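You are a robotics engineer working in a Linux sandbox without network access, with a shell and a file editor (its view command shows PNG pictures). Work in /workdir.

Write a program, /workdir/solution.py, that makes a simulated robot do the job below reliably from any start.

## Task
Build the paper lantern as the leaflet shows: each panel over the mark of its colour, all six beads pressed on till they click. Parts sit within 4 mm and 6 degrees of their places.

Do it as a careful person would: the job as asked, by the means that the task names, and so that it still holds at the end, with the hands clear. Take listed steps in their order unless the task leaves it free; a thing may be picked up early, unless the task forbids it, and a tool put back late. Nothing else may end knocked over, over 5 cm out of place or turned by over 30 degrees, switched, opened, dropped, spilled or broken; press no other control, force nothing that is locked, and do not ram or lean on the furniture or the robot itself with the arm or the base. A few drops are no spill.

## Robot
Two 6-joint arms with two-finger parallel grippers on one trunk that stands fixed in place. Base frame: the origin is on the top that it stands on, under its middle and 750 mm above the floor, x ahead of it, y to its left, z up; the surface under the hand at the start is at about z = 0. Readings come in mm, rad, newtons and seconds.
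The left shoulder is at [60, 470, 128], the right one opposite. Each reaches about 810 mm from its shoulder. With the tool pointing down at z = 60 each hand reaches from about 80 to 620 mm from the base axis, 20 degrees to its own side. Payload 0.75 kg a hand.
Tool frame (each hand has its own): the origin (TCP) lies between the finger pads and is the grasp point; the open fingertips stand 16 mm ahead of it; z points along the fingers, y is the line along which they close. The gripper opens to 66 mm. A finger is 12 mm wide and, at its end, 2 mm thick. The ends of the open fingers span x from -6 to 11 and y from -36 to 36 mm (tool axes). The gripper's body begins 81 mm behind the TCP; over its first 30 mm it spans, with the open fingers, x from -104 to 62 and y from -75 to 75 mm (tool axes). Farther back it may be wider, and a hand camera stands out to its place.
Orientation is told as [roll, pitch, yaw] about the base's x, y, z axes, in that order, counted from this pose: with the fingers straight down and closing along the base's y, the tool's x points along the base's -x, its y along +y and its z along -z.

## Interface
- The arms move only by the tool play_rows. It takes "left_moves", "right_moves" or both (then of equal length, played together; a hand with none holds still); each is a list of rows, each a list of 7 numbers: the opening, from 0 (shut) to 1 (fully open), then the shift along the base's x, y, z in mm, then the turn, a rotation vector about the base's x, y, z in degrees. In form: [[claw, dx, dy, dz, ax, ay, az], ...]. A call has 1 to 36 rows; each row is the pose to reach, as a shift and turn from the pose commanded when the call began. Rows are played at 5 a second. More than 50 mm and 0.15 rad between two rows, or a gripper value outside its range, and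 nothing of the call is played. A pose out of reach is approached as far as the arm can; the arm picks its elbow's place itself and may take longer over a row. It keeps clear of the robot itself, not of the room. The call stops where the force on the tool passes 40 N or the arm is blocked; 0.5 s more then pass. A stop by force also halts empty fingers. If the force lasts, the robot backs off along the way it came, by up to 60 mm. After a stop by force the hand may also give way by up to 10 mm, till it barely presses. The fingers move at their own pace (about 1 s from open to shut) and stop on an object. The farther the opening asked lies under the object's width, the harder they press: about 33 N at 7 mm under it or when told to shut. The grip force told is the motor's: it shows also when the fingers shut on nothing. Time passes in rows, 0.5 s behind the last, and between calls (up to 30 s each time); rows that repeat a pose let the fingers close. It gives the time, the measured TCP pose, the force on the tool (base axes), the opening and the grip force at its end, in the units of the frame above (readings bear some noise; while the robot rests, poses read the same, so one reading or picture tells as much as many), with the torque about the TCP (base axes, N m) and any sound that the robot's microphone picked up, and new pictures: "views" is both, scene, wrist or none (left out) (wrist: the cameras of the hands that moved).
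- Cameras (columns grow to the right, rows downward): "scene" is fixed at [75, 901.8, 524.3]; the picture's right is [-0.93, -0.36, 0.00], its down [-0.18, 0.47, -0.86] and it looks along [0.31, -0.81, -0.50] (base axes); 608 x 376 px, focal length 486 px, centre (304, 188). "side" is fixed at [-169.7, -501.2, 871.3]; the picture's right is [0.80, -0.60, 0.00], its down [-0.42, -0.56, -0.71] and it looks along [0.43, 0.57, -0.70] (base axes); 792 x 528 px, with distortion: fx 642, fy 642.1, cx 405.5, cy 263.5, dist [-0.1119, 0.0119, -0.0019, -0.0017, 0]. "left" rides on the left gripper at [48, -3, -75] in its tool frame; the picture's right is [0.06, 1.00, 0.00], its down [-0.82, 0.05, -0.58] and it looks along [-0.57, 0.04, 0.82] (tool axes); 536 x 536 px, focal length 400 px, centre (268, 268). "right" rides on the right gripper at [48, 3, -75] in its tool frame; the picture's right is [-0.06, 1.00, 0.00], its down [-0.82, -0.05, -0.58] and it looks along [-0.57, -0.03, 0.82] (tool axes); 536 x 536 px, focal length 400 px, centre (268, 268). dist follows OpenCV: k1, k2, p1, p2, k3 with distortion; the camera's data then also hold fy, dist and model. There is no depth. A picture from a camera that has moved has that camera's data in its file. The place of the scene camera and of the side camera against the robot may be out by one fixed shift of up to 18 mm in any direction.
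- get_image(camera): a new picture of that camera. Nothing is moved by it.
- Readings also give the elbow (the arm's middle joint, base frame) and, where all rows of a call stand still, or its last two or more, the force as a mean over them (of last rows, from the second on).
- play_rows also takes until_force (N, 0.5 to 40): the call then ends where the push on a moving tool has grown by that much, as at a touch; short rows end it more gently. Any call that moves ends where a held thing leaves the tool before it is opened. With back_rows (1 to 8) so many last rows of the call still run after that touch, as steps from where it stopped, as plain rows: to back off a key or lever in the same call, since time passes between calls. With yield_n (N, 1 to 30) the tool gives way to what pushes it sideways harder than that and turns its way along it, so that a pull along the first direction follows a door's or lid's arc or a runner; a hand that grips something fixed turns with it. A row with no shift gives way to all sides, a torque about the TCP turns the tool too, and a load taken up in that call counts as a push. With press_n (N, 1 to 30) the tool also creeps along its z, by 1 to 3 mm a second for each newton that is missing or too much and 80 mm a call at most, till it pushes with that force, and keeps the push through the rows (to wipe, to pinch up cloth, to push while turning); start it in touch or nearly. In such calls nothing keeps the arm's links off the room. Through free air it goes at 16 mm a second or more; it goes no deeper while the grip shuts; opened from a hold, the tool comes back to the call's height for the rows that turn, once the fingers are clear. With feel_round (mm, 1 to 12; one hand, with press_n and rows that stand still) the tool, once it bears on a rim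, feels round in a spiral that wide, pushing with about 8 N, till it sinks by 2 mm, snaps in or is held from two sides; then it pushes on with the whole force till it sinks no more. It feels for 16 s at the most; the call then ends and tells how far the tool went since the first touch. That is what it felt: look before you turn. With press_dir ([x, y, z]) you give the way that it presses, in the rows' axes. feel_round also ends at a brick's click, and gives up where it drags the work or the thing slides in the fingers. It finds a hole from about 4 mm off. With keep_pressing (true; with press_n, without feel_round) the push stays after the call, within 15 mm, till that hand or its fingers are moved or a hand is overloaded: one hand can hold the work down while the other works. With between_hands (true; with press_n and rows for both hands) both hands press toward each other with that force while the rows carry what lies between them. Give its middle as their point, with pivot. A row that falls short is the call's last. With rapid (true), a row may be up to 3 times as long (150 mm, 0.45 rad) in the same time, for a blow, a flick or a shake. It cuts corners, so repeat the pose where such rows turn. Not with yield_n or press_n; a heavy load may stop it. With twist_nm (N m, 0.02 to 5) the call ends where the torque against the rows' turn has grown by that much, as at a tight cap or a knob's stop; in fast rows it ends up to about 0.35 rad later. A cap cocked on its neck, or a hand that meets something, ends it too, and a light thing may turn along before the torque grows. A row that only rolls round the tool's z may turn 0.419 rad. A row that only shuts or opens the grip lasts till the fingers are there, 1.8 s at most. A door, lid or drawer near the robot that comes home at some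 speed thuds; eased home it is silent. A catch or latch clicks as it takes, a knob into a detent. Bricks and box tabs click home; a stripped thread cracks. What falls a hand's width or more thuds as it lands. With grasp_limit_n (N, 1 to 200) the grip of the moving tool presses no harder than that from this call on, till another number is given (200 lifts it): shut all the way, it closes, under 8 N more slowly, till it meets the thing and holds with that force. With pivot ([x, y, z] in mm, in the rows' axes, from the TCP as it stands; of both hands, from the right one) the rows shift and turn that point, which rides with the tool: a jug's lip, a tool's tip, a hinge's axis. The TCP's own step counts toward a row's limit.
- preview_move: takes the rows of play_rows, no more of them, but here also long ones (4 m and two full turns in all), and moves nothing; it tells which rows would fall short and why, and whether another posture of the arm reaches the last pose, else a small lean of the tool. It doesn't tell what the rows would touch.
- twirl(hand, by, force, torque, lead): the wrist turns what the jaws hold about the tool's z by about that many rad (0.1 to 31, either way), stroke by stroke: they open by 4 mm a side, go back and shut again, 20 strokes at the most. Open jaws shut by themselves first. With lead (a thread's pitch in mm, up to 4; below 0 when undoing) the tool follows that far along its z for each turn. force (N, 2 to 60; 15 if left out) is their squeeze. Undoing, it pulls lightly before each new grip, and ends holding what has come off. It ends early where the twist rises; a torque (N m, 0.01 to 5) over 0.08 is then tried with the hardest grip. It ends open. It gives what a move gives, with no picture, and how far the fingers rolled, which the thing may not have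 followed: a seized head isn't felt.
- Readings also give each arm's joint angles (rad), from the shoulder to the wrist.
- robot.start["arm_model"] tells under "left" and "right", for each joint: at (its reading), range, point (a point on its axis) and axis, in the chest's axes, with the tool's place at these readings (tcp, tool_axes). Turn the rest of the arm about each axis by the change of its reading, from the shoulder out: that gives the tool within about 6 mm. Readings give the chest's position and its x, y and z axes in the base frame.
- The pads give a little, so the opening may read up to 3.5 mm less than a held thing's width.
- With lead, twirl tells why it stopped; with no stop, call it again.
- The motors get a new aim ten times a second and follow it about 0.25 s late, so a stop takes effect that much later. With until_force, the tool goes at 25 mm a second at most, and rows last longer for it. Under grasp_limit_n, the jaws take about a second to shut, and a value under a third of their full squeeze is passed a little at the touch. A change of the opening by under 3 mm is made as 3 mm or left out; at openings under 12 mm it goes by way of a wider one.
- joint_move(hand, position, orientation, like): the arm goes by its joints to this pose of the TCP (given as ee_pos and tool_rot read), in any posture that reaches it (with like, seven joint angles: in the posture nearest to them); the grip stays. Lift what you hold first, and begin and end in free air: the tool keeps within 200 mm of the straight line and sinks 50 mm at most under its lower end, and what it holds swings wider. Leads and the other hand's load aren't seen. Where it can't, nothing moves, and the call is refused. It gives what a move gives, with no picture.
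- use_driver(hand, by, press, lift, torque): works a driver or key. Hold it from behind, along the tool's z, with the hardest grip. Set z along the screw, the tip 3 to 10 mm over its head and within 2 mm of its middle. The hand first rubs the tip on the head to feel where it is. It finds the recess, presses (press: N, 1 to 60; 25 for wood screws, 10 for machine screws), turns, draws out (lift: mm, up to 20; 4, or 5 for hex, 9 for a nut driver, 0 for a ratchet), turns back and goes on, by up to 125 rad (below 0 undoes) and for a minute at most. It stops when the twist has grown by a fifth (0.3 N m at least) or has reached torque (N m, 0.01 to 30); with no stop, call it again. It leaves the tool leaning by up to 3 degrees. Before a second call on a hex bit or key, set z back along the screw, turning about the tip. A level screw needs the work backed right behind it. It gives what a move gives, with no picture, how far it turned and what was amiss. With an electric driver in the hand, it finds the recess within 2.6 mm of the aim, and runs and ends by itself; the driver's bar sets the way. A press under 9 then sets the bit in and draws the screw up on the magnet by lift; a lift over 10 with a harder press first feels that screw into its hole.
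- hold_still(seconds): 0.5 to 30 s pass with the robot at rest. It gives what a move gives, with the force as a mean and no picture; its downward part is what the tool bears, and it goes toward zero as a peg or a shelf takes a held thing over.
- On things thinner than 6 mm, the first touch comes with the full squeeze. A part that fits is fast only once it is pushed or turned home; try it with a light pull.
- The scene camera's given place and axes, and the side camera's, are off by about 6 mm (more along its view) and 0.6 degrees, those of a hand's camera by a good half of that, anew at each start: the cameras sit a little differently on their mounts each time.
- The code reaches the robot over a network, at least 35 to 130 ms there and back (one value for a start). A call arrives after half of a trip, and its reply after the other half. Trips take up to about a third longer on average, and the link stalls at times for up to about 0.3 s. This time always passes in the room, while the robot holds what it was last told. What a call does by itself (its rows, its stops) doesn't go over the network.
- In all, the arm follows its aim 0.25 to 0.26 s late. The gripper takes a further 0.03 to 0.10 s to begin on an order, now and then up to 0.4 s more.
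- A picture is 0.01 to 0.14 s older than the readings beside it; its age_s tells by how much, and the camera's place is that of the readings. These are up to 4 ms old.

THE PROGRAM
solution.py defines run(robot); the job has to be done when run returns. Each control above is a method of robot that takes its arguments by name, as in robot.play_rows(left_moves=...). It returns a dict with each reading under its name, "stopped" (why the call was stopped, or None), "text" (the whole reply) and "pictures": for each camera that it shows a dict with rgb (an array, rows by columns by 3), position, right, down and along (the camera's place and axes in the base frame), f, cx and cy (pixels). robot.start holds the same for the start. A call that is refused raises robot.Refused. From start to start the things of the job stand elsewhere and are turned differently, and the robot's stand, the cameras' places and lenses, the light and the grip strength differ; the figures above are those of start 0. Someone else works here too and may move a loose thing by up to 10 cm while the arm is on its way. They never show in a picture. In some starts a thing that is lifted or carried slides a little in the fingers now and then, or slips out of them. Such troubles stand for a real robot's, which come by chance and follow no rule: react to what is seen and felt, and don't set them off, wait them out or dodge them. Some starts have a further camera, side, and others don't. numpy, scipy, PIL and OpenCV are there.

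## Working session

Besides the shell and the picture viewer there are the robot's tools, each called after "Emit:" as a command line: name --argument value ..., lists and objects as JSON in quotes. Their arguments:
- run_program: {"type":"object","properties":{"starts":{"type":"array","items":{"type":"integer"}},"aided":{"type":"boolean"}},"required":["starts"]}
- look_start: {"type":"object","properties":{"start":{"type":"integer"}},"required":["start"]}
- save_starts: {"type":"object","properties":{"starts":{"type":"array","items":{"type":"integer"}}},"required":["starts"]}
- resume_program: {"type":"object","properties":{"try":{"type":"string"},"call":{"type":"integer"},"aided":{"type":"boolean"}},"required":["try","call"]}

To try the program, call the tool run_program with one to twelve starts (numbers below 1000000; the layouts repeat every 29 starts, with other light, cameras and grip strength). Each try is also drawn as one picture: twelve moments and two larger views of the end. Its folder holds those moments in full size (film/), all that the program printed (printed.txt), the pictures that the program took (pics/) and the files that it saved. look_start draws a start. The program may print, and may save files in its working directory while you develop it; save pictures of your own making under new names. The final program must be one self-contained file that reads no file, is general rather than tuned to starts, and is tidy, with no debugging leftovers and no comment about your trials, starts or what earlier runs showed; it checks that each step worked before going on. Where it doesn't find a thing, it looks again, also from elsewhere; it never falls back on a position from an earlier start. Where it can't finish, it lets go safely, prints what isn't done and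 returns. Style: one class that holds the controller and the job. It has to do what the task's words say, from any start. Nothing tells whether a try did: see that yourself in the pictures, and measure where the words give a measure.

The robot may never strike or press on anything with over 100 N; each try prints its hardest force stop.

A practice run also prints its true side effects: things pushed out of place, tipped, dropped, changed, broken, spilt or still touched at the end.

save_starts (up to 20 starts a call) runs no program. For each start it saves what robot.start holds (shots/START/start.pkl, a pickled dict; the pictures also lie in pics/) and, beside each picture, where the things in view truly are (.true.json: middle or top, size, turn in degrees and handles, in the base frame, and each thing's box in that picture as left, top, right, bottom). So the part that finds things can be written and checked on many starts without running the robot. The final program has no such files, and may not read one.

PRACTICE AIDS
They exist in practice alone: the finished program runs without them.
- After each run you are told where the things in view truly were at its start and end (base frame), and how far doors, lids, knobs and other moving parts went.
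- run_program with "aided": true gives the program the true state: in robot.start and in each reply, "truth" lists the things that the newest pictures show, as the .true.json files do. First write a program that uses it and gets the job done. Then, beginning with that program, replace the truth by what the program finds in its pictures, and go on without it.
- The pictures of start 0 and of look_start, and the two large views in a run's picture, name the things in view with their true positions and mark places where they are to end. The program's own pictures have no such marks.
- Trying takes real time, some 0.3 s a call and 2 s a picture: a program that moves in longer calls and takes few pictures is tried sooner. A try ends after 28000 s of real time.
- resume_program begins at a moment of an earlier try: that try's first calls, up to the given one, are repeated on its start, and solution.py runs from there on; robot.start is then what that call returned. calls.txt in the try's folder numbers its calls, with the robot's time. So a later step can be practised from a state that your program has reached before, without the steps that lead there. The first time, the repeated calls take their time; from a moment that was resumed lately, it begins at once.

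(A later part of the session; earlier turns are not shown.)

Emit:
run_program --starts '[203,205,208,211,215,220]'

```text
start 203: the program ran to its end; ended at 1484 s after 1513 calls; force stops 0; side effects: none; picture: runs/069_start203/film.png
truly, at the start (base frame, mm): lantern base middle [234.0, 203.0, 20.0], turned -173.0 degrees; bamboo post middle [470.0, 505.0, 90.0], turned -90.0 degrees; bamboo post middle [470.0, 430.0, 90.0], turned -90.0 degrees; bamboo post middle [470.0, 355.0, 90.0], turned -90.0 degrees; bamboo post middle [410.0, 505.0, 90.0], turned -90.0 degrees; bamboo post middle [410.0, 430.0, 90.0], turned -90.0 degrees; bamboo post middle [410.0, 355.0, 90.0], turned -90.0 degrees; battery candle middle [300.0, 439.0, 42.0], turned -79.0 degrees; lantern roof middle [239.0, -147.0, 30.0], turned 104.0 degrees; red lantern panel middle [468.0, -69.0, 84.0], turned -90.0 degrees; yellow lantern panel middle [422.0, -69.0, 84.0], turned -90.0 degrees; green lantern panel middle [376.0, -69.0, 84.0], turned -90.0 degrees; red lantern panel middle [422.0, -159.0, 84.0], turned -90.0 degrees; yellow lantern panel middle [376.0, -159.0, 84.0], turned -90.0 degrees; green lantern panel middle [468.0, -159.0, 84.0], turned -90.0 degrees; gold bead middle [358.0, 330.0, 18.0], turned 153.0 degrees
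truly, at the end (base frame, mm): lantern base middle [234.0, 203.0, 20.0], turned -173.0 degrees; bamboo post middle [185.0, 268.0, 90.0], turned -143.0 degrees; bamboo post middle [153.0, 193.0, 90.0], turned -162.0 degrees; bamboo post middle [202.0, 128.0, 90.0], turned -163.0 degrees; bamboo post middle [266.0, 278.0, 90.0], turned -123.0 degrees; bamboo post middle [315.0, 212.0, 90.0], turned -121.0 degrees; bamboo post middle [283.0, 137.0, 90.0], turned -131.0 degrees; battery candle middle [235.0, 202.0, 66.0], turned -137.0 degrees; lantern roof middle [234.0, 203.0, 174.0], turned 127.0 degrees; red lantern panel middle [226.0, 273.0, 100.0], turned 6.0 degrees; yellow lantern panel middle [169.0, 231.0, 100.0], turned -113.0 degrees; green lantern panel middle [176.0, 160.0, 100.0], turned -53.0 degrees; red lantern panel middle [242.0, 132.0, 100.0], turned 7.0 degrees; yellow lantern panel middle [299.0, 175.0, 100.0], turned -113.0 degrees; green lantern panel middle [290.0, 246.0, 100.0], turned -53.0 degrees; gold bead middle [283.0, 136.0, 170.0], turned 105.0 degrees
The lantern is built.

start 205: the program ran to its end; ended at 1474 s after 773 calls; force stops 0; side effects: pl panel4 is still touched; picture: runs/069_start205/film.png
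truly, at the start (base frame, mm): lantern base middle [285.0, 129.0, 20.0], turned -83.0 degrees; bamboo post middle [470.0, 455.0, 90.0], turned -90.0 degrees; bamboo post middle [470.0, 380.0, 90.0], turned -90.0 degrees; bamboo post middle [470.0, 305.0, 90.0], turned -90.0 degrees; bamboo post middle [410.0, 455.0, 90.0], turned -90.0 degrees; bamboo post middle [410.0, 380.0, 90.0], turned -90.0 degrees; bamboo post middle [410.0, 305.0, 90.0], turned -90.0 degrees; battery candle middle [215.0, 424.0, 42.0], turned 81.0 degrees; lantern roof middle [184.0, -151.0, 30.0], turned -151.0 degrees; red lantern panel middle [469.0, -110.0, 84.0], turned -87.0 degrees; yellow lantern panel middle [423.0, -113.0, 84.0], turned -87.0 degrees; green lantern panel middle [377.0, -115.0, 84.0], turned -87.0 degrees; red lantern panel middle [429.0, -202.0, 84.0], turned -87.0 degrees; yellow lantern panel middle [383.0, -205.0, 84.0], turned -87.0 degrees; green lantern panel middle [475.0, -200.0, 84.0], turned -87.0 degrees; gold bead middle [272.0, 344.0, 18.0], turned -105.0 degrees
truly, at the end (base frame, mm): lantern base middle [285.0, 129.0, 20.0], turned -83.0 degrees; bamboo post middle [276.0, 211.0, 90.0], turned -133.0 degrees; bamboo post middle [351.0, 177.0, 90.0], turned -133.0 degrees; bamboo post middle [361.0, 96.0, 90.0], turned -144.0 degrees; bamboo post middle [210.0, 162.0, 90.0], turned -153.0 degrees; bamboo post middle [219.0, 80.0, 90.0], turned -154.0 degrees; bamboo post middle [294.0, 48.0, 90.0], turned -134.0 degrees; battery candle middle [285.0, 128.0, 66.0], turned -47.0 degrees; lantern roof middle [285.0, 130.0, 174.0], turned -144.0 degrees; red lantern panel middle [215.0, 121.0, 100.0], turned -85.0 degrees; yellow lantern panel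 middle [423.0, -115.0, 84.0], turned -87.0 degrees; green lantern panel middle [377.0, -117.0, 84.0], turned -87.0 degrees; red lantern panel middle [356.0, 137.0, 100.0], turned -84.0 degrees; yellow lantern panel middle [245.0, 67.0, 278.0], turned -24.0 degrees; green lantern panel middle [473.0, -202.0, 84.0], turned -87.0 degrees; gold bead middle [361.0, 96.0, 170.0], turned -128.0 degrees
Trouble 628 the panel does not enter the base
Trouble 674 the panel does not enter the base
Trouble 722 the panel does not enter the base
Trouble 772 the panel does not enter the base
Trouble 772 no room to set the panel down
Not done: the panels

start 208: the program ran to its end; ended at 1402 s after 806 calls; force stops 0; side effects: none; picture: runs/069_start208/film.png
truly, at the start (base frame, mm): lantern base middle [293.0, 174.0, 20.0], turned -90.0 degrees; bamboo post middle [469.0, 503.0, 90.0], turned -90.0 degrees; bamboo post middle [469.0, 428.0, 90.0], turned -90.0 degrees; bamboo post middle [468.0, 353.0, 90.0], turned -90.0 degrees; bamboo post middle [409.0, 503.0, 90.0], turned -90.0 degrees; bamboo post middle [409.0, 428.0, 90.0], turned -90.0 degrees; bamboo post middle [408.0, 353.0, 90.0], turned -90.0 degrees; battery candle middle [201.0, 425.0, 42.0], turned -18.0 degrees; lantern roof middle [226.0, -87.0, 30.0], turned -18.0 degrees; red lantern panel middle [463.0, -56.0, 84.0], turned -92.0 degrees; yellow lantern panel middle [417.0, -55.0, 84.0], turned -92.0 degrees; green lantern panel middle [371.0, -54.0, 84.0], turned -92.0 degrees; red lantern panel middle [414.0, -145.0, 84.0], turned -92.0 degrees; yellow lantern panel middle [368.0, -144.0, 84.0], turned -92.0 degrees; green lantern panel middle [460.0, -146.0, 84.0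], turned -92.0 degrees; gold bead middle [242.0, 502.0, 18.0], turned 59.0 degrees
truly, at the end (base frame, mm): lantern base middle [293.0, 174.0, 20.0], turned -90.0 degrees; bamboo post middle [222.0, 216.0, 90.0], turned -157.0 degrees; bamboo post middle [221.0, 134.0, 90.0], turned -160.0 degrees; bamboo post middle [292.0, 92.0, 90.0], turned -160.0 degrees; bamboo post middle [293.0, 256.0, 90.0], turned -141.0 degrees; bamboo post middle [364.0, 215.0, 90.0], turned -120.0 degrees; bamboo post middle [363.0, 132.0, 90.0], turned -121.0 degrees; battery candle middle [293.0, 174.0, 66.0], turned 141.0 degrees; lantern roof middle [292.0, 174.0, 174.0], turned 29.0 degrees; red lantern panel middle [222.0, 174.0, 100.0], turned -91.0 degrees; yellow lantern panel middle [329.0, 235.0, 100.0], turned -30.0 degrees; green lantern panel middle [327.0, 113.0, 100.0], turned 29.0 degrees; red lantern panel middle [364.0, 173.0, 100.0], turned -91.0 degrees; yellow lantern panel middle [257.0, 113.0, 100.0], turned -30.0 degrees; green lantern panel middle [257.0, 237.0, 100.0], turned 29.0 degrees; gold bead middle [364.0, 215.0, 170.0], turned 4.0 degrees
The lantern is built.

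start 211: the program ran to its end; ended at 1730 s after 1008 calls; force stops 0; side effects: none; picture: runs/069_start211/film.png
truly, at the start (base frame, mm): lantern base middle [280.0, 165.0, 20.0], turned -83.0 degrees; bamboo post middle [470.0, 505.0, 90.0], turned -90.0 degrees; bamboo post middle [470.0, 430.0, 90.0], turned -90.0 degrees; bamboo post middle [470.0, 355.0, 90.0], turned -90.0 degrees; bamboo post middle [410.0, 505.0, 90.0], turned -90.0 degrees; bamboo post middle [410.0, 430.0, 90.0], turned -90.0 degrees; bamboo post middle [410.0, 355.0, 90.0], turned -90.0 degrees; battery candle middle [256.0, 355.0, 42.0], turned -167.0 degrees; lantern roof middle [181.0, -109.0, 30.0], turned 174.0 degrees; red lantern panel middle [474.0, -77.0, 84.0], turned -93.0 degrees; yellow lantern panel middle [428.0, -75.0, 84.0], turned -93.0 degrees; green lantern panel middle [383.0, -73.0, 84.0], turned -93.0 degrees; red lantern panel middle [424.0, -165.0, 84.0], turned -93.0 degrees; yellow lantern panel middle [378.0, -163.0, 84.0], turned -93.0 degrees; green lantern panel middle [470.0, -167.0, 84.0], turned -93.0 degrees; gold bead middle [316.0, 572.0, 9.0], turned -57.0 degrees
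truly, at the end (base frame, mm): lantern base middle [280.0, 165.0, 20.0], turned -83.0 degrees; bamboo post middle [270.0, 246.0, 90.0], turned -133.0 degrees; bamboo post middle [345.0, 213.0, 90.0], turned -133.0 degrees; bamboo post middle [355.0, 132.0, 90.0], turned -132.0 degrees; bamboo post middle [204.0, 197.0, 90.0], turned -153.0 degrees; bamboo post middle [214.0, 116.0, 90.0], turned -153.0 degrees; bamboo post middle [290.0, 83.0, 90.0], turned -128.0 degrees; battery candle middle [280.0, 164.0, 66.0], turned -173.0 degrees; lantern roof middle [279.0, 165.0, 174.0], turned -143.0 degrees; red lantern panel middle [209.0, 155.0, 100.0], turned -84.0 degrees; yellow lantern panel middle [307.0, 230.0, 100.0], turned -22.0 degrees; green lantern panel middle [323.0, 108.0, 100.0], turned -143.0 degrees; red lantern panel middle [350.0, 173.0, 100.0], turned -84.0 degrees; yellow lantern panel middle [251.0, 100.0, 100.0], turned -23.0 degrees; green lantern panel middle [237.0, 221.0, 100.0], turned -143.0 degrees; gold bead middle [270.0, 246.0, 170.0], turned -131.0 degrees
Trouble 583 the bead is not where it was
The lantern is built.

start 215: the program ran to its end; ended at 1487 s after 906 calls; force stops 0; side effects: none; picture: runs/069_start215/film.png
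truly, at the start (base frame, mm): lantern base middle [295.0, 192.0, 20.0], turned -88.0 degrees; bamboo post middle [470.0, 505.0, 90.0], turned -90.0 degrees; bamboo post middle [470.0, 430.0, 90.0], turned -90.0 degrees; bamboo post middle [470.0, 355.0, 90.0], turned -90.0 degrees; bamboo post middle [410.0, 505.0, 90.0], turned -90.0 degrees; bamboo post middle [410.0, 430.0, 90.0], turned -90.0 degrees; bamboo post middle [410.0, 355.0, 90.0], turned -90.0 degrees; battery candle middle [290.0, 438.0, 42.0], turned -21.0 degrees; lantern roof middle [224.0, -154.0, 30.0], turned 170.0 degrees; red lantern panel middle [481.0, -59.0, 84.0], turned -88.0 degrees; yellow lantern panel middle [435.0, -60.0, 84.0], turned -88.0 degrees; green lantern panel middle [389.0, -62.0, 84.0], turned -88.0 degrees; red lantern panel middle [438.0, -150.0, 84.0], turned -88.0 degrees; yellow lantern panel middle [392.0, -152.0, 84.0], turned -88.0 degrees; green lantern panel middle [484.0, -149.0, 84.0], turned -88.0 degrees; gold bead middle [177.0, 513.0, 9.0], turned 95.0 degrees
truly, at the end (base frame, mm): lantern base middle [295.0, 192.0, 20.0], turned -88.0 degrees; bamboo post middle [223.0, 231.0, 90.0], turned -139.0 degrees; bamboo post middle [225.0, 149.0, 90.0], turned -139.0 degrees; bamboo post middle [298.0, 110.0, 90.0], turned -137.0 degrees; bamboo post middle [293.0, 274.0, 90.0], turned -139.0 degrees; bamboo post middle [365.0, 235.0, 90.0], turned -118.0 degrees; bamboo post middle [368.0, 153.0, 90.0], turned -116.0 degrees; battery candle middle [296.0, 191.0, 66.0], turned -64.0 degrees; lantern roof middle [295.0, 192.0, 174.0], turned -149.0 degrees; red lantern panel middle [225.0, 189.0, 100.0], turned -89.0 degrees; yellow lantern panel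 middle [329.0, 255.0, 100.0], turned -28.0 degrees; green lantern panel middle [333.0, 132.0, 100.0], turned 31.0 degrees; red lantern panel middle [366.0, 194.0, 100.0], turned -89.0 degrees; yellow lantern panel middle [262.0, 129.0, 100.0], turned -27.0 degrees; green lantern panel middle [257.0, 252.0, 100.0], turned 31.0 degrees; gold bead middle [225.0, 149.0, 170.0], turned 107.0 degrees
The lantern is built.

start 220: the program ran to its end; ended at 1378 s after 902 calls; force stops 0; side effects: none; picture: runs/069_start220/film.png
truly, at the start (base frame, mm): lantern base middle [218.0, 223.0, 20.0], turned -104.0 degrees; bamboo post middle [462.0, 553.0, 90.0], turned -92.0 degrees; bamboo post middle [460.0, 479.0, 90.0], turned -92.0 degrees; bamboo post middle [458.0, 404.0, 90.0], turned -92.0 degrees; bamboo post middle [403.0, 555.0, 90.0], turned -92.0 degrees; bamboo post middle [400.0, 480.0, 90.0], turned -92.0 degrees; bamboo post middle [398.0, 405.0, 90.0], turned -92.0 degrees; battery candle middle [282.0, 654.0, 19.0], turned -175.0 degrees; lantern roof middle [207.0, -63.0, 30.0], turned -98.0 degrees; red lantern panel middle [483.0, -14.0, 84.0], turned -92.0 degrees; yellow lantern panel middle [437.0, -13.0, 84.0], turned -92.0 degrees; green lantern panel middle [391.0, -12.0, 84.0], turned -92.0 degrees; red lantern panel middle [434.0, -103.0, 84.0], turned -92.0 degrees; yellow lantern panel middle [388.0, -102.0, 84.0], turned -92.0 degrees; green lantern panel middle [480.0, -104.0, 84.0], turned -92.0 degrees; gold bead middle [223.0, 396.0, 18.0], turned 102.0 degrees
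truly, at the end (base frame, mm): lantern base middle [218.0, 223.0, 20.0], turned -104.0 degrees; bamboo post middle [159.0, 280.0, 90.0], turned -173.0 degrees; bamboo post middle [139.0, 200.0, 90.0], turned -174.0 degrees; bamboo post middle [199.0, 143.0, 90.0], turned -134.0 degrees; bamboo post middle [238.0, 302.0, 90.0], turned -153.0 degrees; bamboo post middle [297.0, 246.0, 90.0], turned -134.0 degrees; bamboo post middle [277.0, 167.0, 90.0], turned -134.0 degrees; battery candle middle [219.0, 222.0, 66.0], turned -74.0 degrees; lantern roof middle [218.0, 223.0, 174.0], turned -104.0 degrees; red lantern panel middle [149.0, 240.0, 100.0], turned -104.0 degrees; yellow lantern panel middle [267.0, 275.0, 100.0], turned -43.0 degrees; green lantern panel middle [237.0, 154.0, 100.0], turned 16.0 degrees; red lantern panel middle [287.0, 207.0, 100.0], turned -104.0 degrees; yellow lantern panel middle [169.0, 172.0, 100.0], turned -43.0 degrees; green lantern panel middle [197.0, 291.0, 100.0], turned 16.0 degrees; gold bead middle [277.0, 167.0, 170.0], turned 92.0 degrees
The lantern is built.
```

```bash
cd /workdir; cat lg.sh; W=150 ./lg.sh 069_start205 575 680 | grep -v ^PRV | head -120
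```

```text
#!/bin/bash
# lg.sh RUN FROM TO [exclude-regex]
awk -v a=$2 -v b=$3 '{n=$1; if(n=="EVT"||n=="PRV") n=$2; gsub(/\[/,"",n); if(n+0>=a && n+0<=b) print}' /workdir/runs/$1/dbg.txt | grep -v "${4:-CHECKPOINT}" | sed 's/ t[0-9]* v/ v/; s/  */ /g' | cut -c1-${W:-125}
[575 v129] grip right 0 -> 10.9 32.6
[580 v130] locate hand_over panel 1 share 0.55 good 60 [ 0.7 0.7 -2.1] [-2.5 2.5 -2.7]
[582 v130] settle 0.57 in 2
[583 v130] slide lag [-0.7 -0.3 -1. ] [1.0, -0.6, 2.2] open 25.9
[584 v130] grip left 0 -> 10.8 33.0
[585 v130] grip right 26.0 -> 25.9 0.1
[587 v130] grip right 66.0 -> 65.8 0.0
[594 v133] fit roof 1 share 0.73 good 78 [-0. -0. -0.1] [ 0.5 0.3 -0.5]
[594 v133] fit roof 1 share 0.56 good 101 [ 0. -0. 0.2] [0.6 0.3 0.7]
[594 v133] fit roof 1 share 0.56 good 100 [-0. -0. 0.1] [ 1.7 0.9 -0.4]
[594 v133] locate check_hold panel 3 share 0.39 good 191 [ 0.6 -0.1 -0.3] [-0.8 3.2 0.1]
[594 v133] locate check_hold panel 3 share 0.40 good 193 [-0. 0. 0.] [-0. 0. -0.]
[594 v133] locate check_hold panel 3 share 0.39 good 188 [ 0.5 -0.1 -0.3] [-0.8 3.2 7.1]
[594 v133] locate check_hold panel 3 share 0.40 good 192 [-0. -0. -0.] [ 0.1 0.1 -0. ]
[594 v133] locate check_hold panel 3 share 0.30 good 146 [ 0.8 -0.3 -0.7] [2. 2.4 0.5]
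[594 v133] locate check_hold panel 3 share 0.29 good 143 [-0.1 -0.1 -0.1] [ 0.2 0. -0.7]
[594 v133] locate check_hold panel 3 share 0.27 good 132 [ 0.9 -0.4 -0.7] [2.2 2.4 6.9]
[594 v133] locate check_hold panel 3 share 0.30 good 145 [-0.1 0.2 0. ] [-0.3 0.1 0.9]
[594 v133] hold panel [-0.2 0.1 0.4] [ 1.2 1.6 -1. ] open 10.8
[595 v133] settle 0.44 in 1
[596 v133] glide True [-16.7 5.6 150.9] [-2.5, 5.9, -4.6] open 10.8
[597 v133] glide True [-14.7 6.9 150.7] [-0.1, -0.5, 2.3] open 10.8
[598 v133] glide False [-13.9 6.2 155.5] [-0.3, -2.7, 10.4] open 10.8
[599 v133] glide True [-14.3 7.7 150.4] [-1.4, 5.4, -2.0] open 10.8
[600 v133] glide False [ -9.1 3.9 158.3] [0.7, -2.3, 12.7] open 10.9
[601 v133] glide True [-11.6 6.2 150. ] [-0.5, 4.9, -3.5] open 10.8
[602 v133] glide False [-17.1 7. 155.7] [-0.5, -1.1, 12.1] open 10.8
[603 v133] glide True [-17.6 8.2 149.8] [-2.3, 5.8, -2.2] open 10.8
[604 v133] glide False [ -6.7 2.7 158.3] [2.0, -2.2, 12.3] open 10.8
[605 v133] glide True [ -9.5 4.5 150.8] [-2.3, 4.8, -3.2] open 10.8
[606 v133] glide False [-20.8 8. 157.2] [-2.0, -0.2, 12.4] open 10.9
[607 v133] glide True [-21.5 8.5 149.3] [-1.5, 5.5, -1.9] open 10.9
[608 v133] glide False [-15.6 3.4 155.4] [0.0, -1.5, 10.3] open 10.8
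[609 v133] glide True [-15.9 4.8 150. ] [-1.9, 3.5, -2.3] open 10.8
[610 v133] glide False [-10.6 0.8 158. ] [2.0, -2.6, 13.1] open 10.9
[611 v133] glide True [-11.8 3.9 150.7] [-1.6, 5.2, -2.3] open 10.8
[612 v133] glide False [-16.7 4.6 155.5] [0.3, -3.6, 11.4] open 10.8
[613 v133] glide True [-18.2 6. 149.6] [-2.1, 6.0, -2.7] open 10.8
[614 v133] glide False [ -8.2 -0.1 157.7] [1.1, -2.6, 11.2] open 10.8
[615 v133] glide True [-10.4 2.2 151. ] [-1.1, 5.4, -2.9] open 10.8
[616 v133] glide False [-21.8 5.5 156.2] [-2.2, -1.4, 12.3] open 10.9
[617 v133] glide True [-22.1 6.9 148.8] [-2.2, 4.6, -2.3] open 10.8
[618 v133] glide False [-13.1 8.1 155.8] [-0.5, -1.7, 9.5] open 10.8
[619 v133] glide True [-14.6 9.6 148.1] [-1.7, 3.2, -1.7] open 10.8
[620 v133] glide False [ -8. 6.7 157.2] [1.9, -3.6, 11.1] open 10.9
[621 v133] glide True [-10. 8.6 150.8] [-1.8, 5.0, -2.7] open 10.8
[622 v133] glide False [-15.1 9.6 155.7] [1.0, -1.4, 10.7] open 10.8
[623 v133] glide True [-17.1 10.5 148.2] [-1.6, 4.6, -3.0] open 10.8
[624 v133] glide False [ -5.9 5.6 157.2] [2.0, -2.8, 11.4] open 10.8
[625 v133] glide True [ -8.4 8.1 150.1] [-1.9, 5.1, -2.8] open 10.8
[626 v133] glide False [-19.4 10.8 155.9] [-1.0, -1.3, 11.7] open 10.8
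[627 v133] glide True [-21. 11.8 146.6] [-1.9, 4.5, -3.0] open 10.8
[628 v133] glide True [-43.4 16.6 144.1] [-1.8, 5.9, -5.1] open 10.8
[628 v133] TROUBLE the panel does not enter the base insert_panel:2050 < set_panel:1917 < build:2099
[639 v136] fit roof 1 share 0.71 good 75 [-0. -0. -0.8] [-0.3 -0.2 0. ]
[639 v136] fit roof 1 share 0.57 good 101 [ 0. -0. 0.2] [0.4 0.2 0.5]
[639 v136] fit roof 1 share 0.49 good 89 [-0. -0. -0.] [ 1.3 1. -0.4]
[639 v136] locate check_hold panel 3 share 0.37 good 181 [0.7 0.5 0.2] [-1.8 2. 0.8]
[639 v136] locate check_hold panel 3 share 0.37 good 181 [0. 0. 0.] [0. 0. 0.]
[639 v136] locate check_hold panel 3 share 0.36 good 177 [0.7 0.5 0.2] [-1.8 2. 7.8]
[639 v136] locate check_hold panel 3 share 0.38 good 188 [ 0. 0. -0.] [0. 0. 0.]
[639 v136] locate check_hold panel 3 share 0.28 good 134 [ 0.9 0.1 -0.6] [1. 1. 0.3]
[639 v136] locate check_hold panel 3 share 0.27 good 133 [-0.1 -0. 0. ] [ 0. -0.1 0. ]
[639 v136] locate check_hold panel 3 share 0.23 good 111 [ 0.4 0.4 -0.3] [1.9 0. 1.8]
[639 v136] locate check_hold panel 3 share 0.27 good 133 [ 0.5 -0.2 -0.2] [-0.9 1.1 5.6]
[639 v136] hold panel [-0.5 0.8 0. ] [-0.5 0.1 -1.1] open 10.8
[641 v136] settle 0.81 in 2
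[642 v136] glide True [-16.5 6.1 149.9] [-2.7, 5.5, -3.6] open 10.8
[643 v136] glide True [-12.9 5.9 149.8] [0.0, -0.5, 1.8] open 10.8
[644 v136] glide False [-12.9 5.3 155.6] [0.9, -2.6, 12.8] open 10.8
[645 v136] glide True [-15.3 6.7 146.6] [-0.3, 3.0, -3.0] open 10.8
[646 v136] glide False [-10.1 3. 157.1] [1.5, -2.6, 10.2] open 10.9
[647 v136] glide True [-11.5 5.3 149. ] [-2.3, 4.8, -2.7] open 10.8
[648 v136] glide False [-15.7 7. 155.7] [-0.5, -0.9, 10.5] open 10.8
[649 v136] glide True [-16.2 8.3 146.7] [-0.8, 2.7, -3.0] open 10.8
[650 v136] glide False [ -6.1 2.3 156.8] [1.5, -3.5, 12.0] open 10.8
[651 v136] glide True [ -8.4 4.4 147.4] [-0.3, 4.6, -3.1] open 10.8
[652 v136] glide False [-18.3 8.5 155.7] [-1.8, -0.6, 12.5] open 10.8
[653 v136] glide True [-19.5 9.2 147.8] [-0.4, 4.7, -1.6] open 10.8
[654 v136] glide False [-12.6 1.2 156.7] [1.5, -4.1, 11.8] open 10.8
[655 v136] glide True [-14.8 3.5 148.8] [-2.1, 3.3, -3.1] open 10.8
[656 v136] glide False [-10.2 0.4 156.3] [1.0, -3.6, 11.7] open 10.8
[657 v136] glide True [-11.9 2.7 147.8] [-1.3, 4.4, -2.8] open 10.8
[658 v136] glide False [-15.6 4.6 155.6] [-0.1, -1.4, 11.7] open 10.8
[659 v136] glide True [-17.9 5.8 147.9] [-1.0, 4.5, -2.5] open 10.8
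[660 v136] glide False [ -7.9 -0.8 156.2] [0.4, -2.4, 11.0] open 10.8
[661 v136] glide True [-10.3 1.8 149.4] [-1.1, 5.3, -3.2] open 10.8
[662 v136] glide False [-19.2 5.2 155.4] [-0.7, 1.4, 11.1] open 10.8
[663 v136] glide True [-20.9 6.4 147.5] [-1.4, 4.9, -2.6] open 10.8
[664 v136] glide False [-11.8 6.5 156.4] [1.3, -2.7, 11.5] open 10.8
[665 v136] glide True [-13. 8.7 148.7] [-0.1, 0.7, -2.9] open 10.8
[666 v136] glide False [ -9.4 6.2 156. ] [1.3, -0.9, 10.8] open 10.8
[667 v136] glide True [-10.1 7.9 148.7] [-0.5, 3.7, -2.4] open 10.8
[668 v136] glide False [-14. 9.1 155.8] [0.6, -2.2, 11.8] open 10.8
[669 v136] glide True [-16.4 9.7 148.1] [0.3, 0.2, -3.8] open 10.8
[670 v136] glide False [ -8.9 4.7 157.9] [-1.0, -1.5, 12.6] open 10.8
[671 v136] glide True [ -9.1 6. 149.8] [-2.2, 5.3, -3.0] open 10.8
[672 v136] glide False [-16.6 10.2 155.7] [0.1, -2.1, 12.2] open 10.8
[673 v136] glide True [-18.3 12. 146.9] [-0.4, 1.2, -3.5] open 10.8
[674 v136] glide True [-42.9 16.8 143.1] [-1.8, 5.5, -4.1] open 10.8
[674 v136] TROUBLE the panel does not enter the base insert_panel:2050 < set_panel:1917 < build:2099
```

View /workdir/runs/069_start205/film.png

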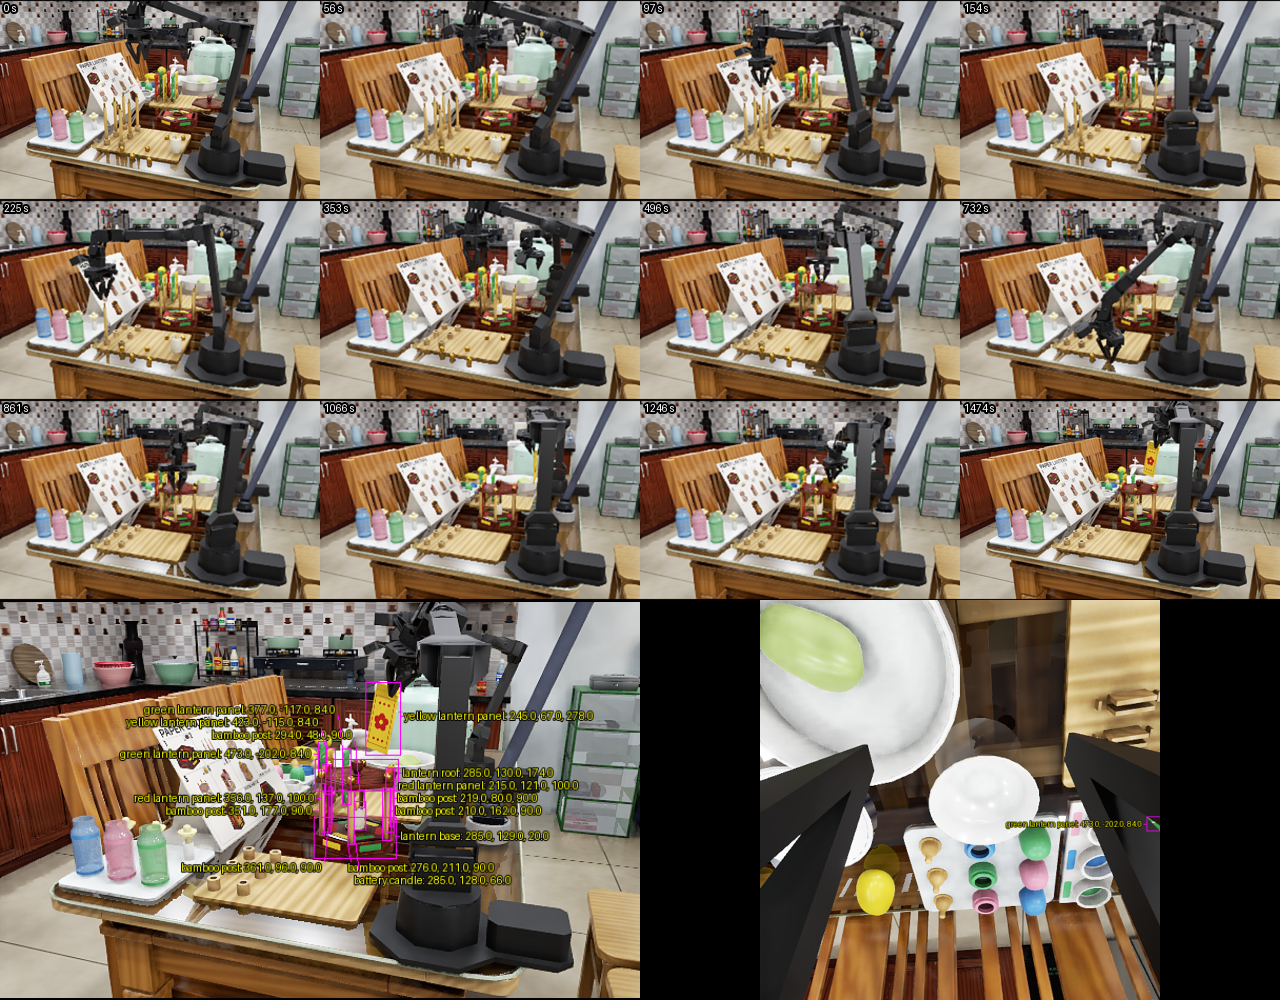

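```bash
cd /workdir && W=150 ./lg.sh 069_start205 500 575 'CHECKPOINT\|fit roof\|grip' | grep -v ^PRV | grep -v 'check_hold.*share 0.[0-3]' | head -60; grep CHECKPOINT runs/069_start205/dbg.txt | tail -8; cat t40.py; cat t56.py
```

```text
[501 v117] locate take panel 1 share 0.60 good 46 [-0.1 0.2 -0.4] [-3.3 0.3 0.1]
[504 v117] settle 0.98 in 3
[505 v117] slide lag [ 0.5 -0.9 2. ] [0.5, -0.1, 2.4] open 26.0
[511 v118] locate hand_over panel 1 share 0.51 good 50 [ 3.9 -0.2 -0.3] [ 0. 12.7 -1.5]
[512 v118] settle 0.98 in 1
[513 v118] slide lag [-0.5 -0.5 -0.8] [1.2, -0.7, 2.4] open 26.0
[524 v121] locate check_hold panel 3 share 0.61 good 225 [-4.4 -0.5 -1.2] [ 1.3 -13.8 0.1]
[524 v121] hold panel [ 0.6 -4.5 1. ] [-1.4 1.5 4.5] open 10.8
[525 v121] settle 0.61 in 1
[526 v121] glide True [ -1.7 18.2 157.5] [-4.2, 6.4, -4.9] open 10.8
[527 v121] glide True [ -3.3 15. 159. ] [1.9, -0.8, 1.8] open 10.8
[528 v121] glide True [ -3. 16.2 158.5] [0.8, -0.5, 5.2] open 10.8
[531 v122] locate verify panel 1 share 0.56 good 43 [-0.6 0.1 0.3] [-0.4 -2.1 -0.7]
[533 v122] plan right panel [ 470. -111. 6.] score -3.4 lean 50 cpu 0.0
[533 v122] plan left panel [ 470. -111. 6.] score -6.0 lean 58 cpu 0.0
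[535 v123] locate take panel 1 share 0.59 good 51 [-0.1 -0.7 0.1] [ 0.5 -1.8 0.1]
[536 v123] settle 0.94 in 1
[537 v123] slide lag [ 0.6 -0.3 -0.1] [-5.8, -3.7, 0.0] open 25.9
[543 v124] locate hand_over panel 1 share 0.45 good 45 [ 5.9 -0.4 0.1] [ 1.1 16.2 -0.2]
[545 v124] settle 0.53 in 2
[546 v124] slide lag [-1.4 0.1 0.8] [-0.7, -0.2, 3.0] open 25.9
[557 v127] locate check_hold panel 3 share 0.59 good 215 [-5.2 -0.5 -1.5] [ 0.6 -12.8 -1.7]
[557 v127] hold panel [ 0.9 -5.3 1.2] [2.2 1.7 5.9] open 10.8
[561 v127] settle 0.84 in 4
[562 v127] glide True [ -0.1 15. 158.1] [-2.8, 5.1, -4.8] open 10.8
[563 v127] glide True [ -1.1 14. 158.6] [0.9, 0.7, 1.1] open 10.8
[564 v127] glide True [ -1.5 15.3 160.9] [-1.1, 1.7, 10.4] open 10.8
[567 v128] locate verify panel 1 share 0.53 good 41 [-0.1 -0.3 0.3] [ 1.4 0.6 -0.5]
[569 v128] plan right panel [ 429. -114. 6.] score -5.3 lean 50 cpu 0.0
[569 v128] plan left panel [ 429. -114. 6.] score 2.4 lean 50 cpu 0.0
[569 v128] plan right panel [ 388. -209. 6.] score 4.8 lean 50 cpu 0.0
[569 v128] plan left panel [ 388. -209. 6.] score -16.9 lean 58 cpu 0.0
[571 v129] locate take panel 1 share 0.60 good 53 [ 0. -0.1 -0.6] [-3.6 -1.7 0.2]
[573 v129] settle 0.38 in 2
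[574 v129] slide lag [-0.7 -0.8 -0.3] [1.3, -0.6, 1.5] open 25.9
[531 t947 v122] CHECKPOINT s15
[567 t1029 v128] CHECKPOINT s16
[628 t1170 v133] CHECKPOINT t628
[674 t1266 v136] CHECKPOINT t674
[722 t1361 v139] CHECKPOINT t722
[772 t1470 v143] CHECKPOINT t772
[772 t1470 v143] CHECKPOINT t772
[773 t1474 v143] CHECKPOINT end
from dev import *
from lantern import *
import re
run=sys.argv[1]; V=views(run); ims=[]
for i in map(int,sys.argv[2:]):
    v=pic(V[i]); im=v['rgb'].copy()
    for k,F in v['parts']:
        if k in('panel','post') : im=draw(v,seen_from(v,lambda e:outline(SHAPES[k],e,3),F),col=(255,0,255),im=im)
    cv2.putText(im,str(i),(5,20),0,.7,(0,255,255),2); ims.append(im)
sheet(ims,'a',3 if len(ims)!=4 else 4,.75)
import glob,re,numpy as np,sys
n=bad=0; rows=[]
for f in sorted(glob.glob('runs/*/dbg.txt')):
    if f<'runs/'+sys.argv[1]: continue
    L=open(f).read().split('\n'); s=''; first=False
    for l in L:
        if 'hold panel' in l: first=True; s+=' '
        m=re.search(r'glide (True|False)',l)
        if m: s+=('e' if first else '') + ('+' if m[1]=='True' else 'X'); n+=first; bad+=first and m[1]=='False'; first=False
        if 'pop' in l and 'EVT' in l: s+='P'
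    if s.strip(): print(f[5:-8],s.replace('e+++','.').replace('  ',' '))
print(n,bad)
```

```bash
cd /workdir && python3 t40.py 069_start205 129 130 131 132
```

```text
(no output)
```

View /workdir/v/a.png

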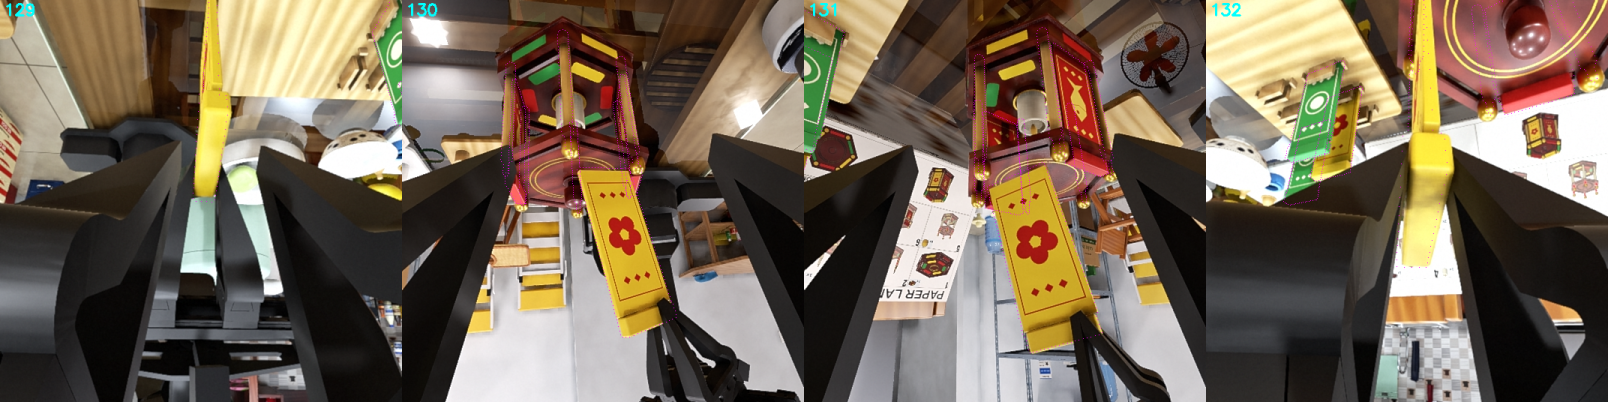

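```bash
cd /workdir && cat dev.py fake.py; ls t*.py | tr '\n' ' '; grep -l check_hold t*.py
```

```text
import cv2, numpy as np, pickle
from scipy.spatial.transform import Rotation as Rot
R0=np.diag([-1.,1,-1])
def RR(rpy): return Rot.from_euler('xyz',rpy).as_matrix()@R0
def load(run): return pickle.load(open(f'/workdir/runs/{run}/log.pkl','rb'))
def shots(L):
    out=[]; last=None
    for n,h,o in L:
        if n in('move','start'): last=o
        else: out.append((n,h,o['pictures'][h],last))
    return out
def sheet(ims,name,cols=3,scale=1):
    ims=[cv2.cvtColor(np.ascontiguousarray(i),cv2.COLOR_RGB2BGR) for i in ims]
    H=max(i.shape[0] for i in ims); W=max(i.shape[1] for i in ims)
    ims=[cv2.copyMakeBorder(i,0,H-i.shape[0],0,W-i.shape[1],0) for i in ims]
    while len(ims)%cols: ims.append(np.zeros_like(ims[0]))
    im=np.vstack([np.hstack(ims[i:i+cols]) for i in range(0,len(ims),cols)])
    if scale!=1: im=cv2.resize(im,None,fx=scale,fy=scale,interpolation=cv2.INTER_AREA if scale<1 else cv2.INTER_CUBIC)
    cv2.imwrite(f'/workdir/v/{name}.png',im)
import sys; sys.path.insert(0,'/workdir')
np.set_printoptions(suppress=True,linewidth=170,precision=2)
def views(run):
    V=pickle.load(open(f'/workdir/runs/{run}/views.pkl','rb'))
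    if V and V[0]['soft'] is None:
        import glob
        P=sorted((f for f in glob.glob(f'/workdir/runs/{run}/pics/*.png') if '/000_' not in f),key=lambda f:int(f.split('/')[-1].split('_')[0]))
        if len(P)==len(V)+1: P=P[1:]
        return [View(v,file=f) for v,f in zip(V,P)]
    for v in V: v['rgb']=v['soft']; v['soft']=v['soft'].astype('f4')
    return V
def View(v,file): v['file']=file; return v
def pic(v):
    if v['soft'] is None:
        v['rgb']=cv2.imread(v['file'])[...,::-1].copy(); v['soft']=cv2.GaussianBlur(v['rgb'].astype('f4'),(0,0),.7); v['free']=np.unpackbits(v['free'])[:536*536].reshape(536,536)
    return v
def state(run,name='end'):
    import lantern
    b=object.__new__(lantern.LanternBuilder); b.__dict__.update(pickle.load(open(f'/workdir/runs/{run}/{name}.pkl','rb'))); b.note=lambda *a:print(*a); return b
def draw(v,P,k=1,col=(0,255,255),im=None):
    import lantern
    if im is None: im=cv2.resize(v['rgb'],None,fx=k,fy=k,interpolation=cv2.INTER_CUBIC)
    for u in lantern.project(v,np.asarray(P)[:,:3]):
        if np.abs(u).max()<2000: cv2.circle(im,tuple(((u+.5)*k-.5).round().astype(int).tolist()),1 if k>1 else 0,col,-1)
    return im
def rectify(v,origin,ex,ey,xr,yr,k=8,grid=5):
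    import lantern
    xs=np.arange(xr[0],xr[1],1/k); ys=np.arange(yr[1],yr[0],-1/k)
    P=np.array(origin)+xs[None,:,None]*np.array(ex)+ys[:,None,None]*np.array(ey)
    u=lantern.project(v,P).astype('f4'); im=cv2.remap(v['rgb'],u[...,0],u[...,1],cv2.INTER_CUBIC)
    if grid:
        for x in range(int(np.ceil(xr[0]/grid))*grid,int(xr[1]),grid):
            for y in range(int(np.ceil(yr[0]/grid))*grid,int(yr[1]),grid):
                cv2.circle(im,(int((x-xr[0])*k),int((yr[1]-y)*k)),1 if (x%(2*grid) or y%(2*grid)) else 2,(0,0,255),-1)
        for y in range(int(np.ceil(yr[0]/grid/2))*grid*2,int(yr[1]),grid*2): cv2.putText(im,str(y),(0,int((yr[1]-y)*k)),0,.4,(0,255,255))
        for x in range(int(np.ceil(xr[0]/grid/2))*grid*2,int(xr[1]),grid*2): cv2.putText(im,str(x),(int((x-xr[0])*k),10),0,.4,(0,255,255))
    return im
def tri(*obs):
    import lantern
    rs=[(v['cam'][:3,3],lantern.sight(v,u)) for v,u in obs]
    return np.linalg.solve(sum(np.eye(3)-np.outer(r,r) for p,r in rs),sum((np.eye(3)-np.outer(r,r))@p for p,r in rs))
def at_view(run,v,b=None):
    """builder with the parts as they were at that view"""
    import lantern
    b=b or state(run); b.parts=[b.new_part(k,F) for k,F in v['parts']]; b.base=[p for p in b.parts if p.kind=='base'][0]
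    for p in b.parts:
        if p.kind=='roof': b.roof=p
        if p.kind not in('base','foot','pole') and np.linalg.norm(p.frame[:2,3]-b.base.frame[:2,3])<90 and not any(np.allclose(F,p.frame,atol=2) for k,F in v['held']): p.seat=lantern.inverse(b.base.frame)@p.frame
        if p.kind=='panel':
            c=lantern.apply(p.frame,76*lantern.UP); T=[t for t in v['truth'] or [] if 'panel' in t['name']]
            p.colour=min(T,key=lambda t:np.linalg.norm(c-t['centre']))['name'].split()[0] if T else 'red'
    return b
"""kinematic dry run: perfect arm, no pictures (fits return the belief)"""
from dev import *
from lantern import *
import time, traceback
class Fake(LanternBuilder):
    t=0; clicks=0
    def note(s,*a): print('  ',*a)
    def send(s,arm,cmds,**k):
        s.t+=len(cmds)+3; arm.command=cmds[-1]; arm.q=cmds[-1]-arm.sag-arm.lead; arm.opening=max(arm.claw*66,s.width(arm))
        if arm.held: arm.held.frame=s.tool(arm)@arm.hold
        return True
    def width(s,arm):
        if arm.claw>0: return 0
        tip=apply(s.tool(arm),(0,0,10)); p=min([p for p in s.parts if p.kind in KINDS],key=lambda p:distance(p.shape,p.frame,tip[None])[0]); return (arm.pinch if arm.held else p.pinch).width-1.5
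    def settle(s,arm,target,*a,**k):
        q=s.posture(arm,target,arm.q,spare=0.)
        if q is None: raise RuntimeError('settle out of reach')
        arm.lead=np.zeros(6); s.send(arm,[q+arm.sag]*20); return 0
    def look(s,arm): return {'cam':s.camera(arm),'arm':arm,'q':arm.q,'f':400}
    def fit(s,part,views,frame=None,*a,**k): return Record(frame=part.frame if frame is None else frame,share=.8,good=200,looked=200)
    def push(s,*a): s.clicks+=1
    def let_bead_go(s,arm): pass
    def is_shown(s,*a): return True
    def allowed(s,arm,path,op,m=3):
        S=s.shoulder(arm)
        for q in path:
            T=s.tool(arm,q); B=apply(T,[(x,y,z) for x,y,z in [(a*39,b*75,-62) for a in(-1,1) for b in (-1,0,1)]+[(0,b*(op/2+25),14) for b in (-1,0,1)]]); r=np.hypot(*(B[:,:2]-S[:2]).T)
            if (r[B[:,2]<100]<100).any(): return False
        return True
    def identify(s,part):
        n=len(s.see(s.left,apply(part.frame,9*UP),(150,0,12),(150,-60,42),(150,60,42)))
        if n<3: print('only',n,'views')
        return True
    def report(s,t): print('TROUBLE',t,' < '.join(reversed([l.split(' in ')[-1].strip() for l in traceback.format_exc().split('\n') if l.startswith('  File')])))
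    def sight_base(s,v): return True
    def take(s,arm,p,g,*a):
        if g is None:
            c=apply(p.frame,9*UP); print('no grasp',p.kind,c.round(),'r',round(np.hypot(c[0]-60,c[1]-470)),p.frame[:3,2].round(2),sorted((round(distance(q.shape,q.frame,c[None])[0]),q.kind) for q in s.parts if q is not p)[:4])
        super().take(arm,p,g,*a)
    def rearrange(s,p): t=tilt_of(p.frame); c=time.process_time(); super().rearrange(p); print('rearranged',p.kind,round(t),'->',round(tilt_of(p.frame)),'cpu %.0f'%(time.process_time()-c))
def fake(run,name='end'):
    b=state(run,name); b.__class__=Fake; del b.note
    for p in b.parts: p.shape=SHAPES[p.kind]; p.pinch=KINDS.get(p.kind); p.faint=False
    for a in b.arms: a.pinch=a.held and a.held.pinch
    b.fell=np.zeros(3); b.clicks=len(b.seated('bead'))
    b.random=np.random.default_rng(0); b.colours=tuple(b.colours)
    return b
def _go(s,arm,target):
    try: LanternBuilder.go(s,arm,target)
    except RuntimeError:
        q=s.posture(arm,target); print('GO FAIL',arm.name,s.tool(arm)[:3,3],target[:3,3],s.clearances(arm,arm.q),q is not None and s.clearances(arm,q),arm.q,q); raise
Fake.go=_go
t1.py t10.py t11.py t2.py t20.py t21.py t22.py t23.py t24.py t25.py t26.py t27.py t28.py t29.py t3.py t30.py t31.py t32.py t33.py t34.py t35.py t36.py t37.py t38.py t39.py t4.py t40.py t41.py t42.py t43.py t44.py t45.py t46.py t47.py t48.py t49.py t5.py t50.py t51.py t52.py t53.py t54.py t55.py t56.py t57.py t58.py t59.py t6.py t60.py t61.py t62.py t63.py t64.py t65.py t66.py t67.py t7.py t8.py t9.py tr.py t58.py
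t60.py
```

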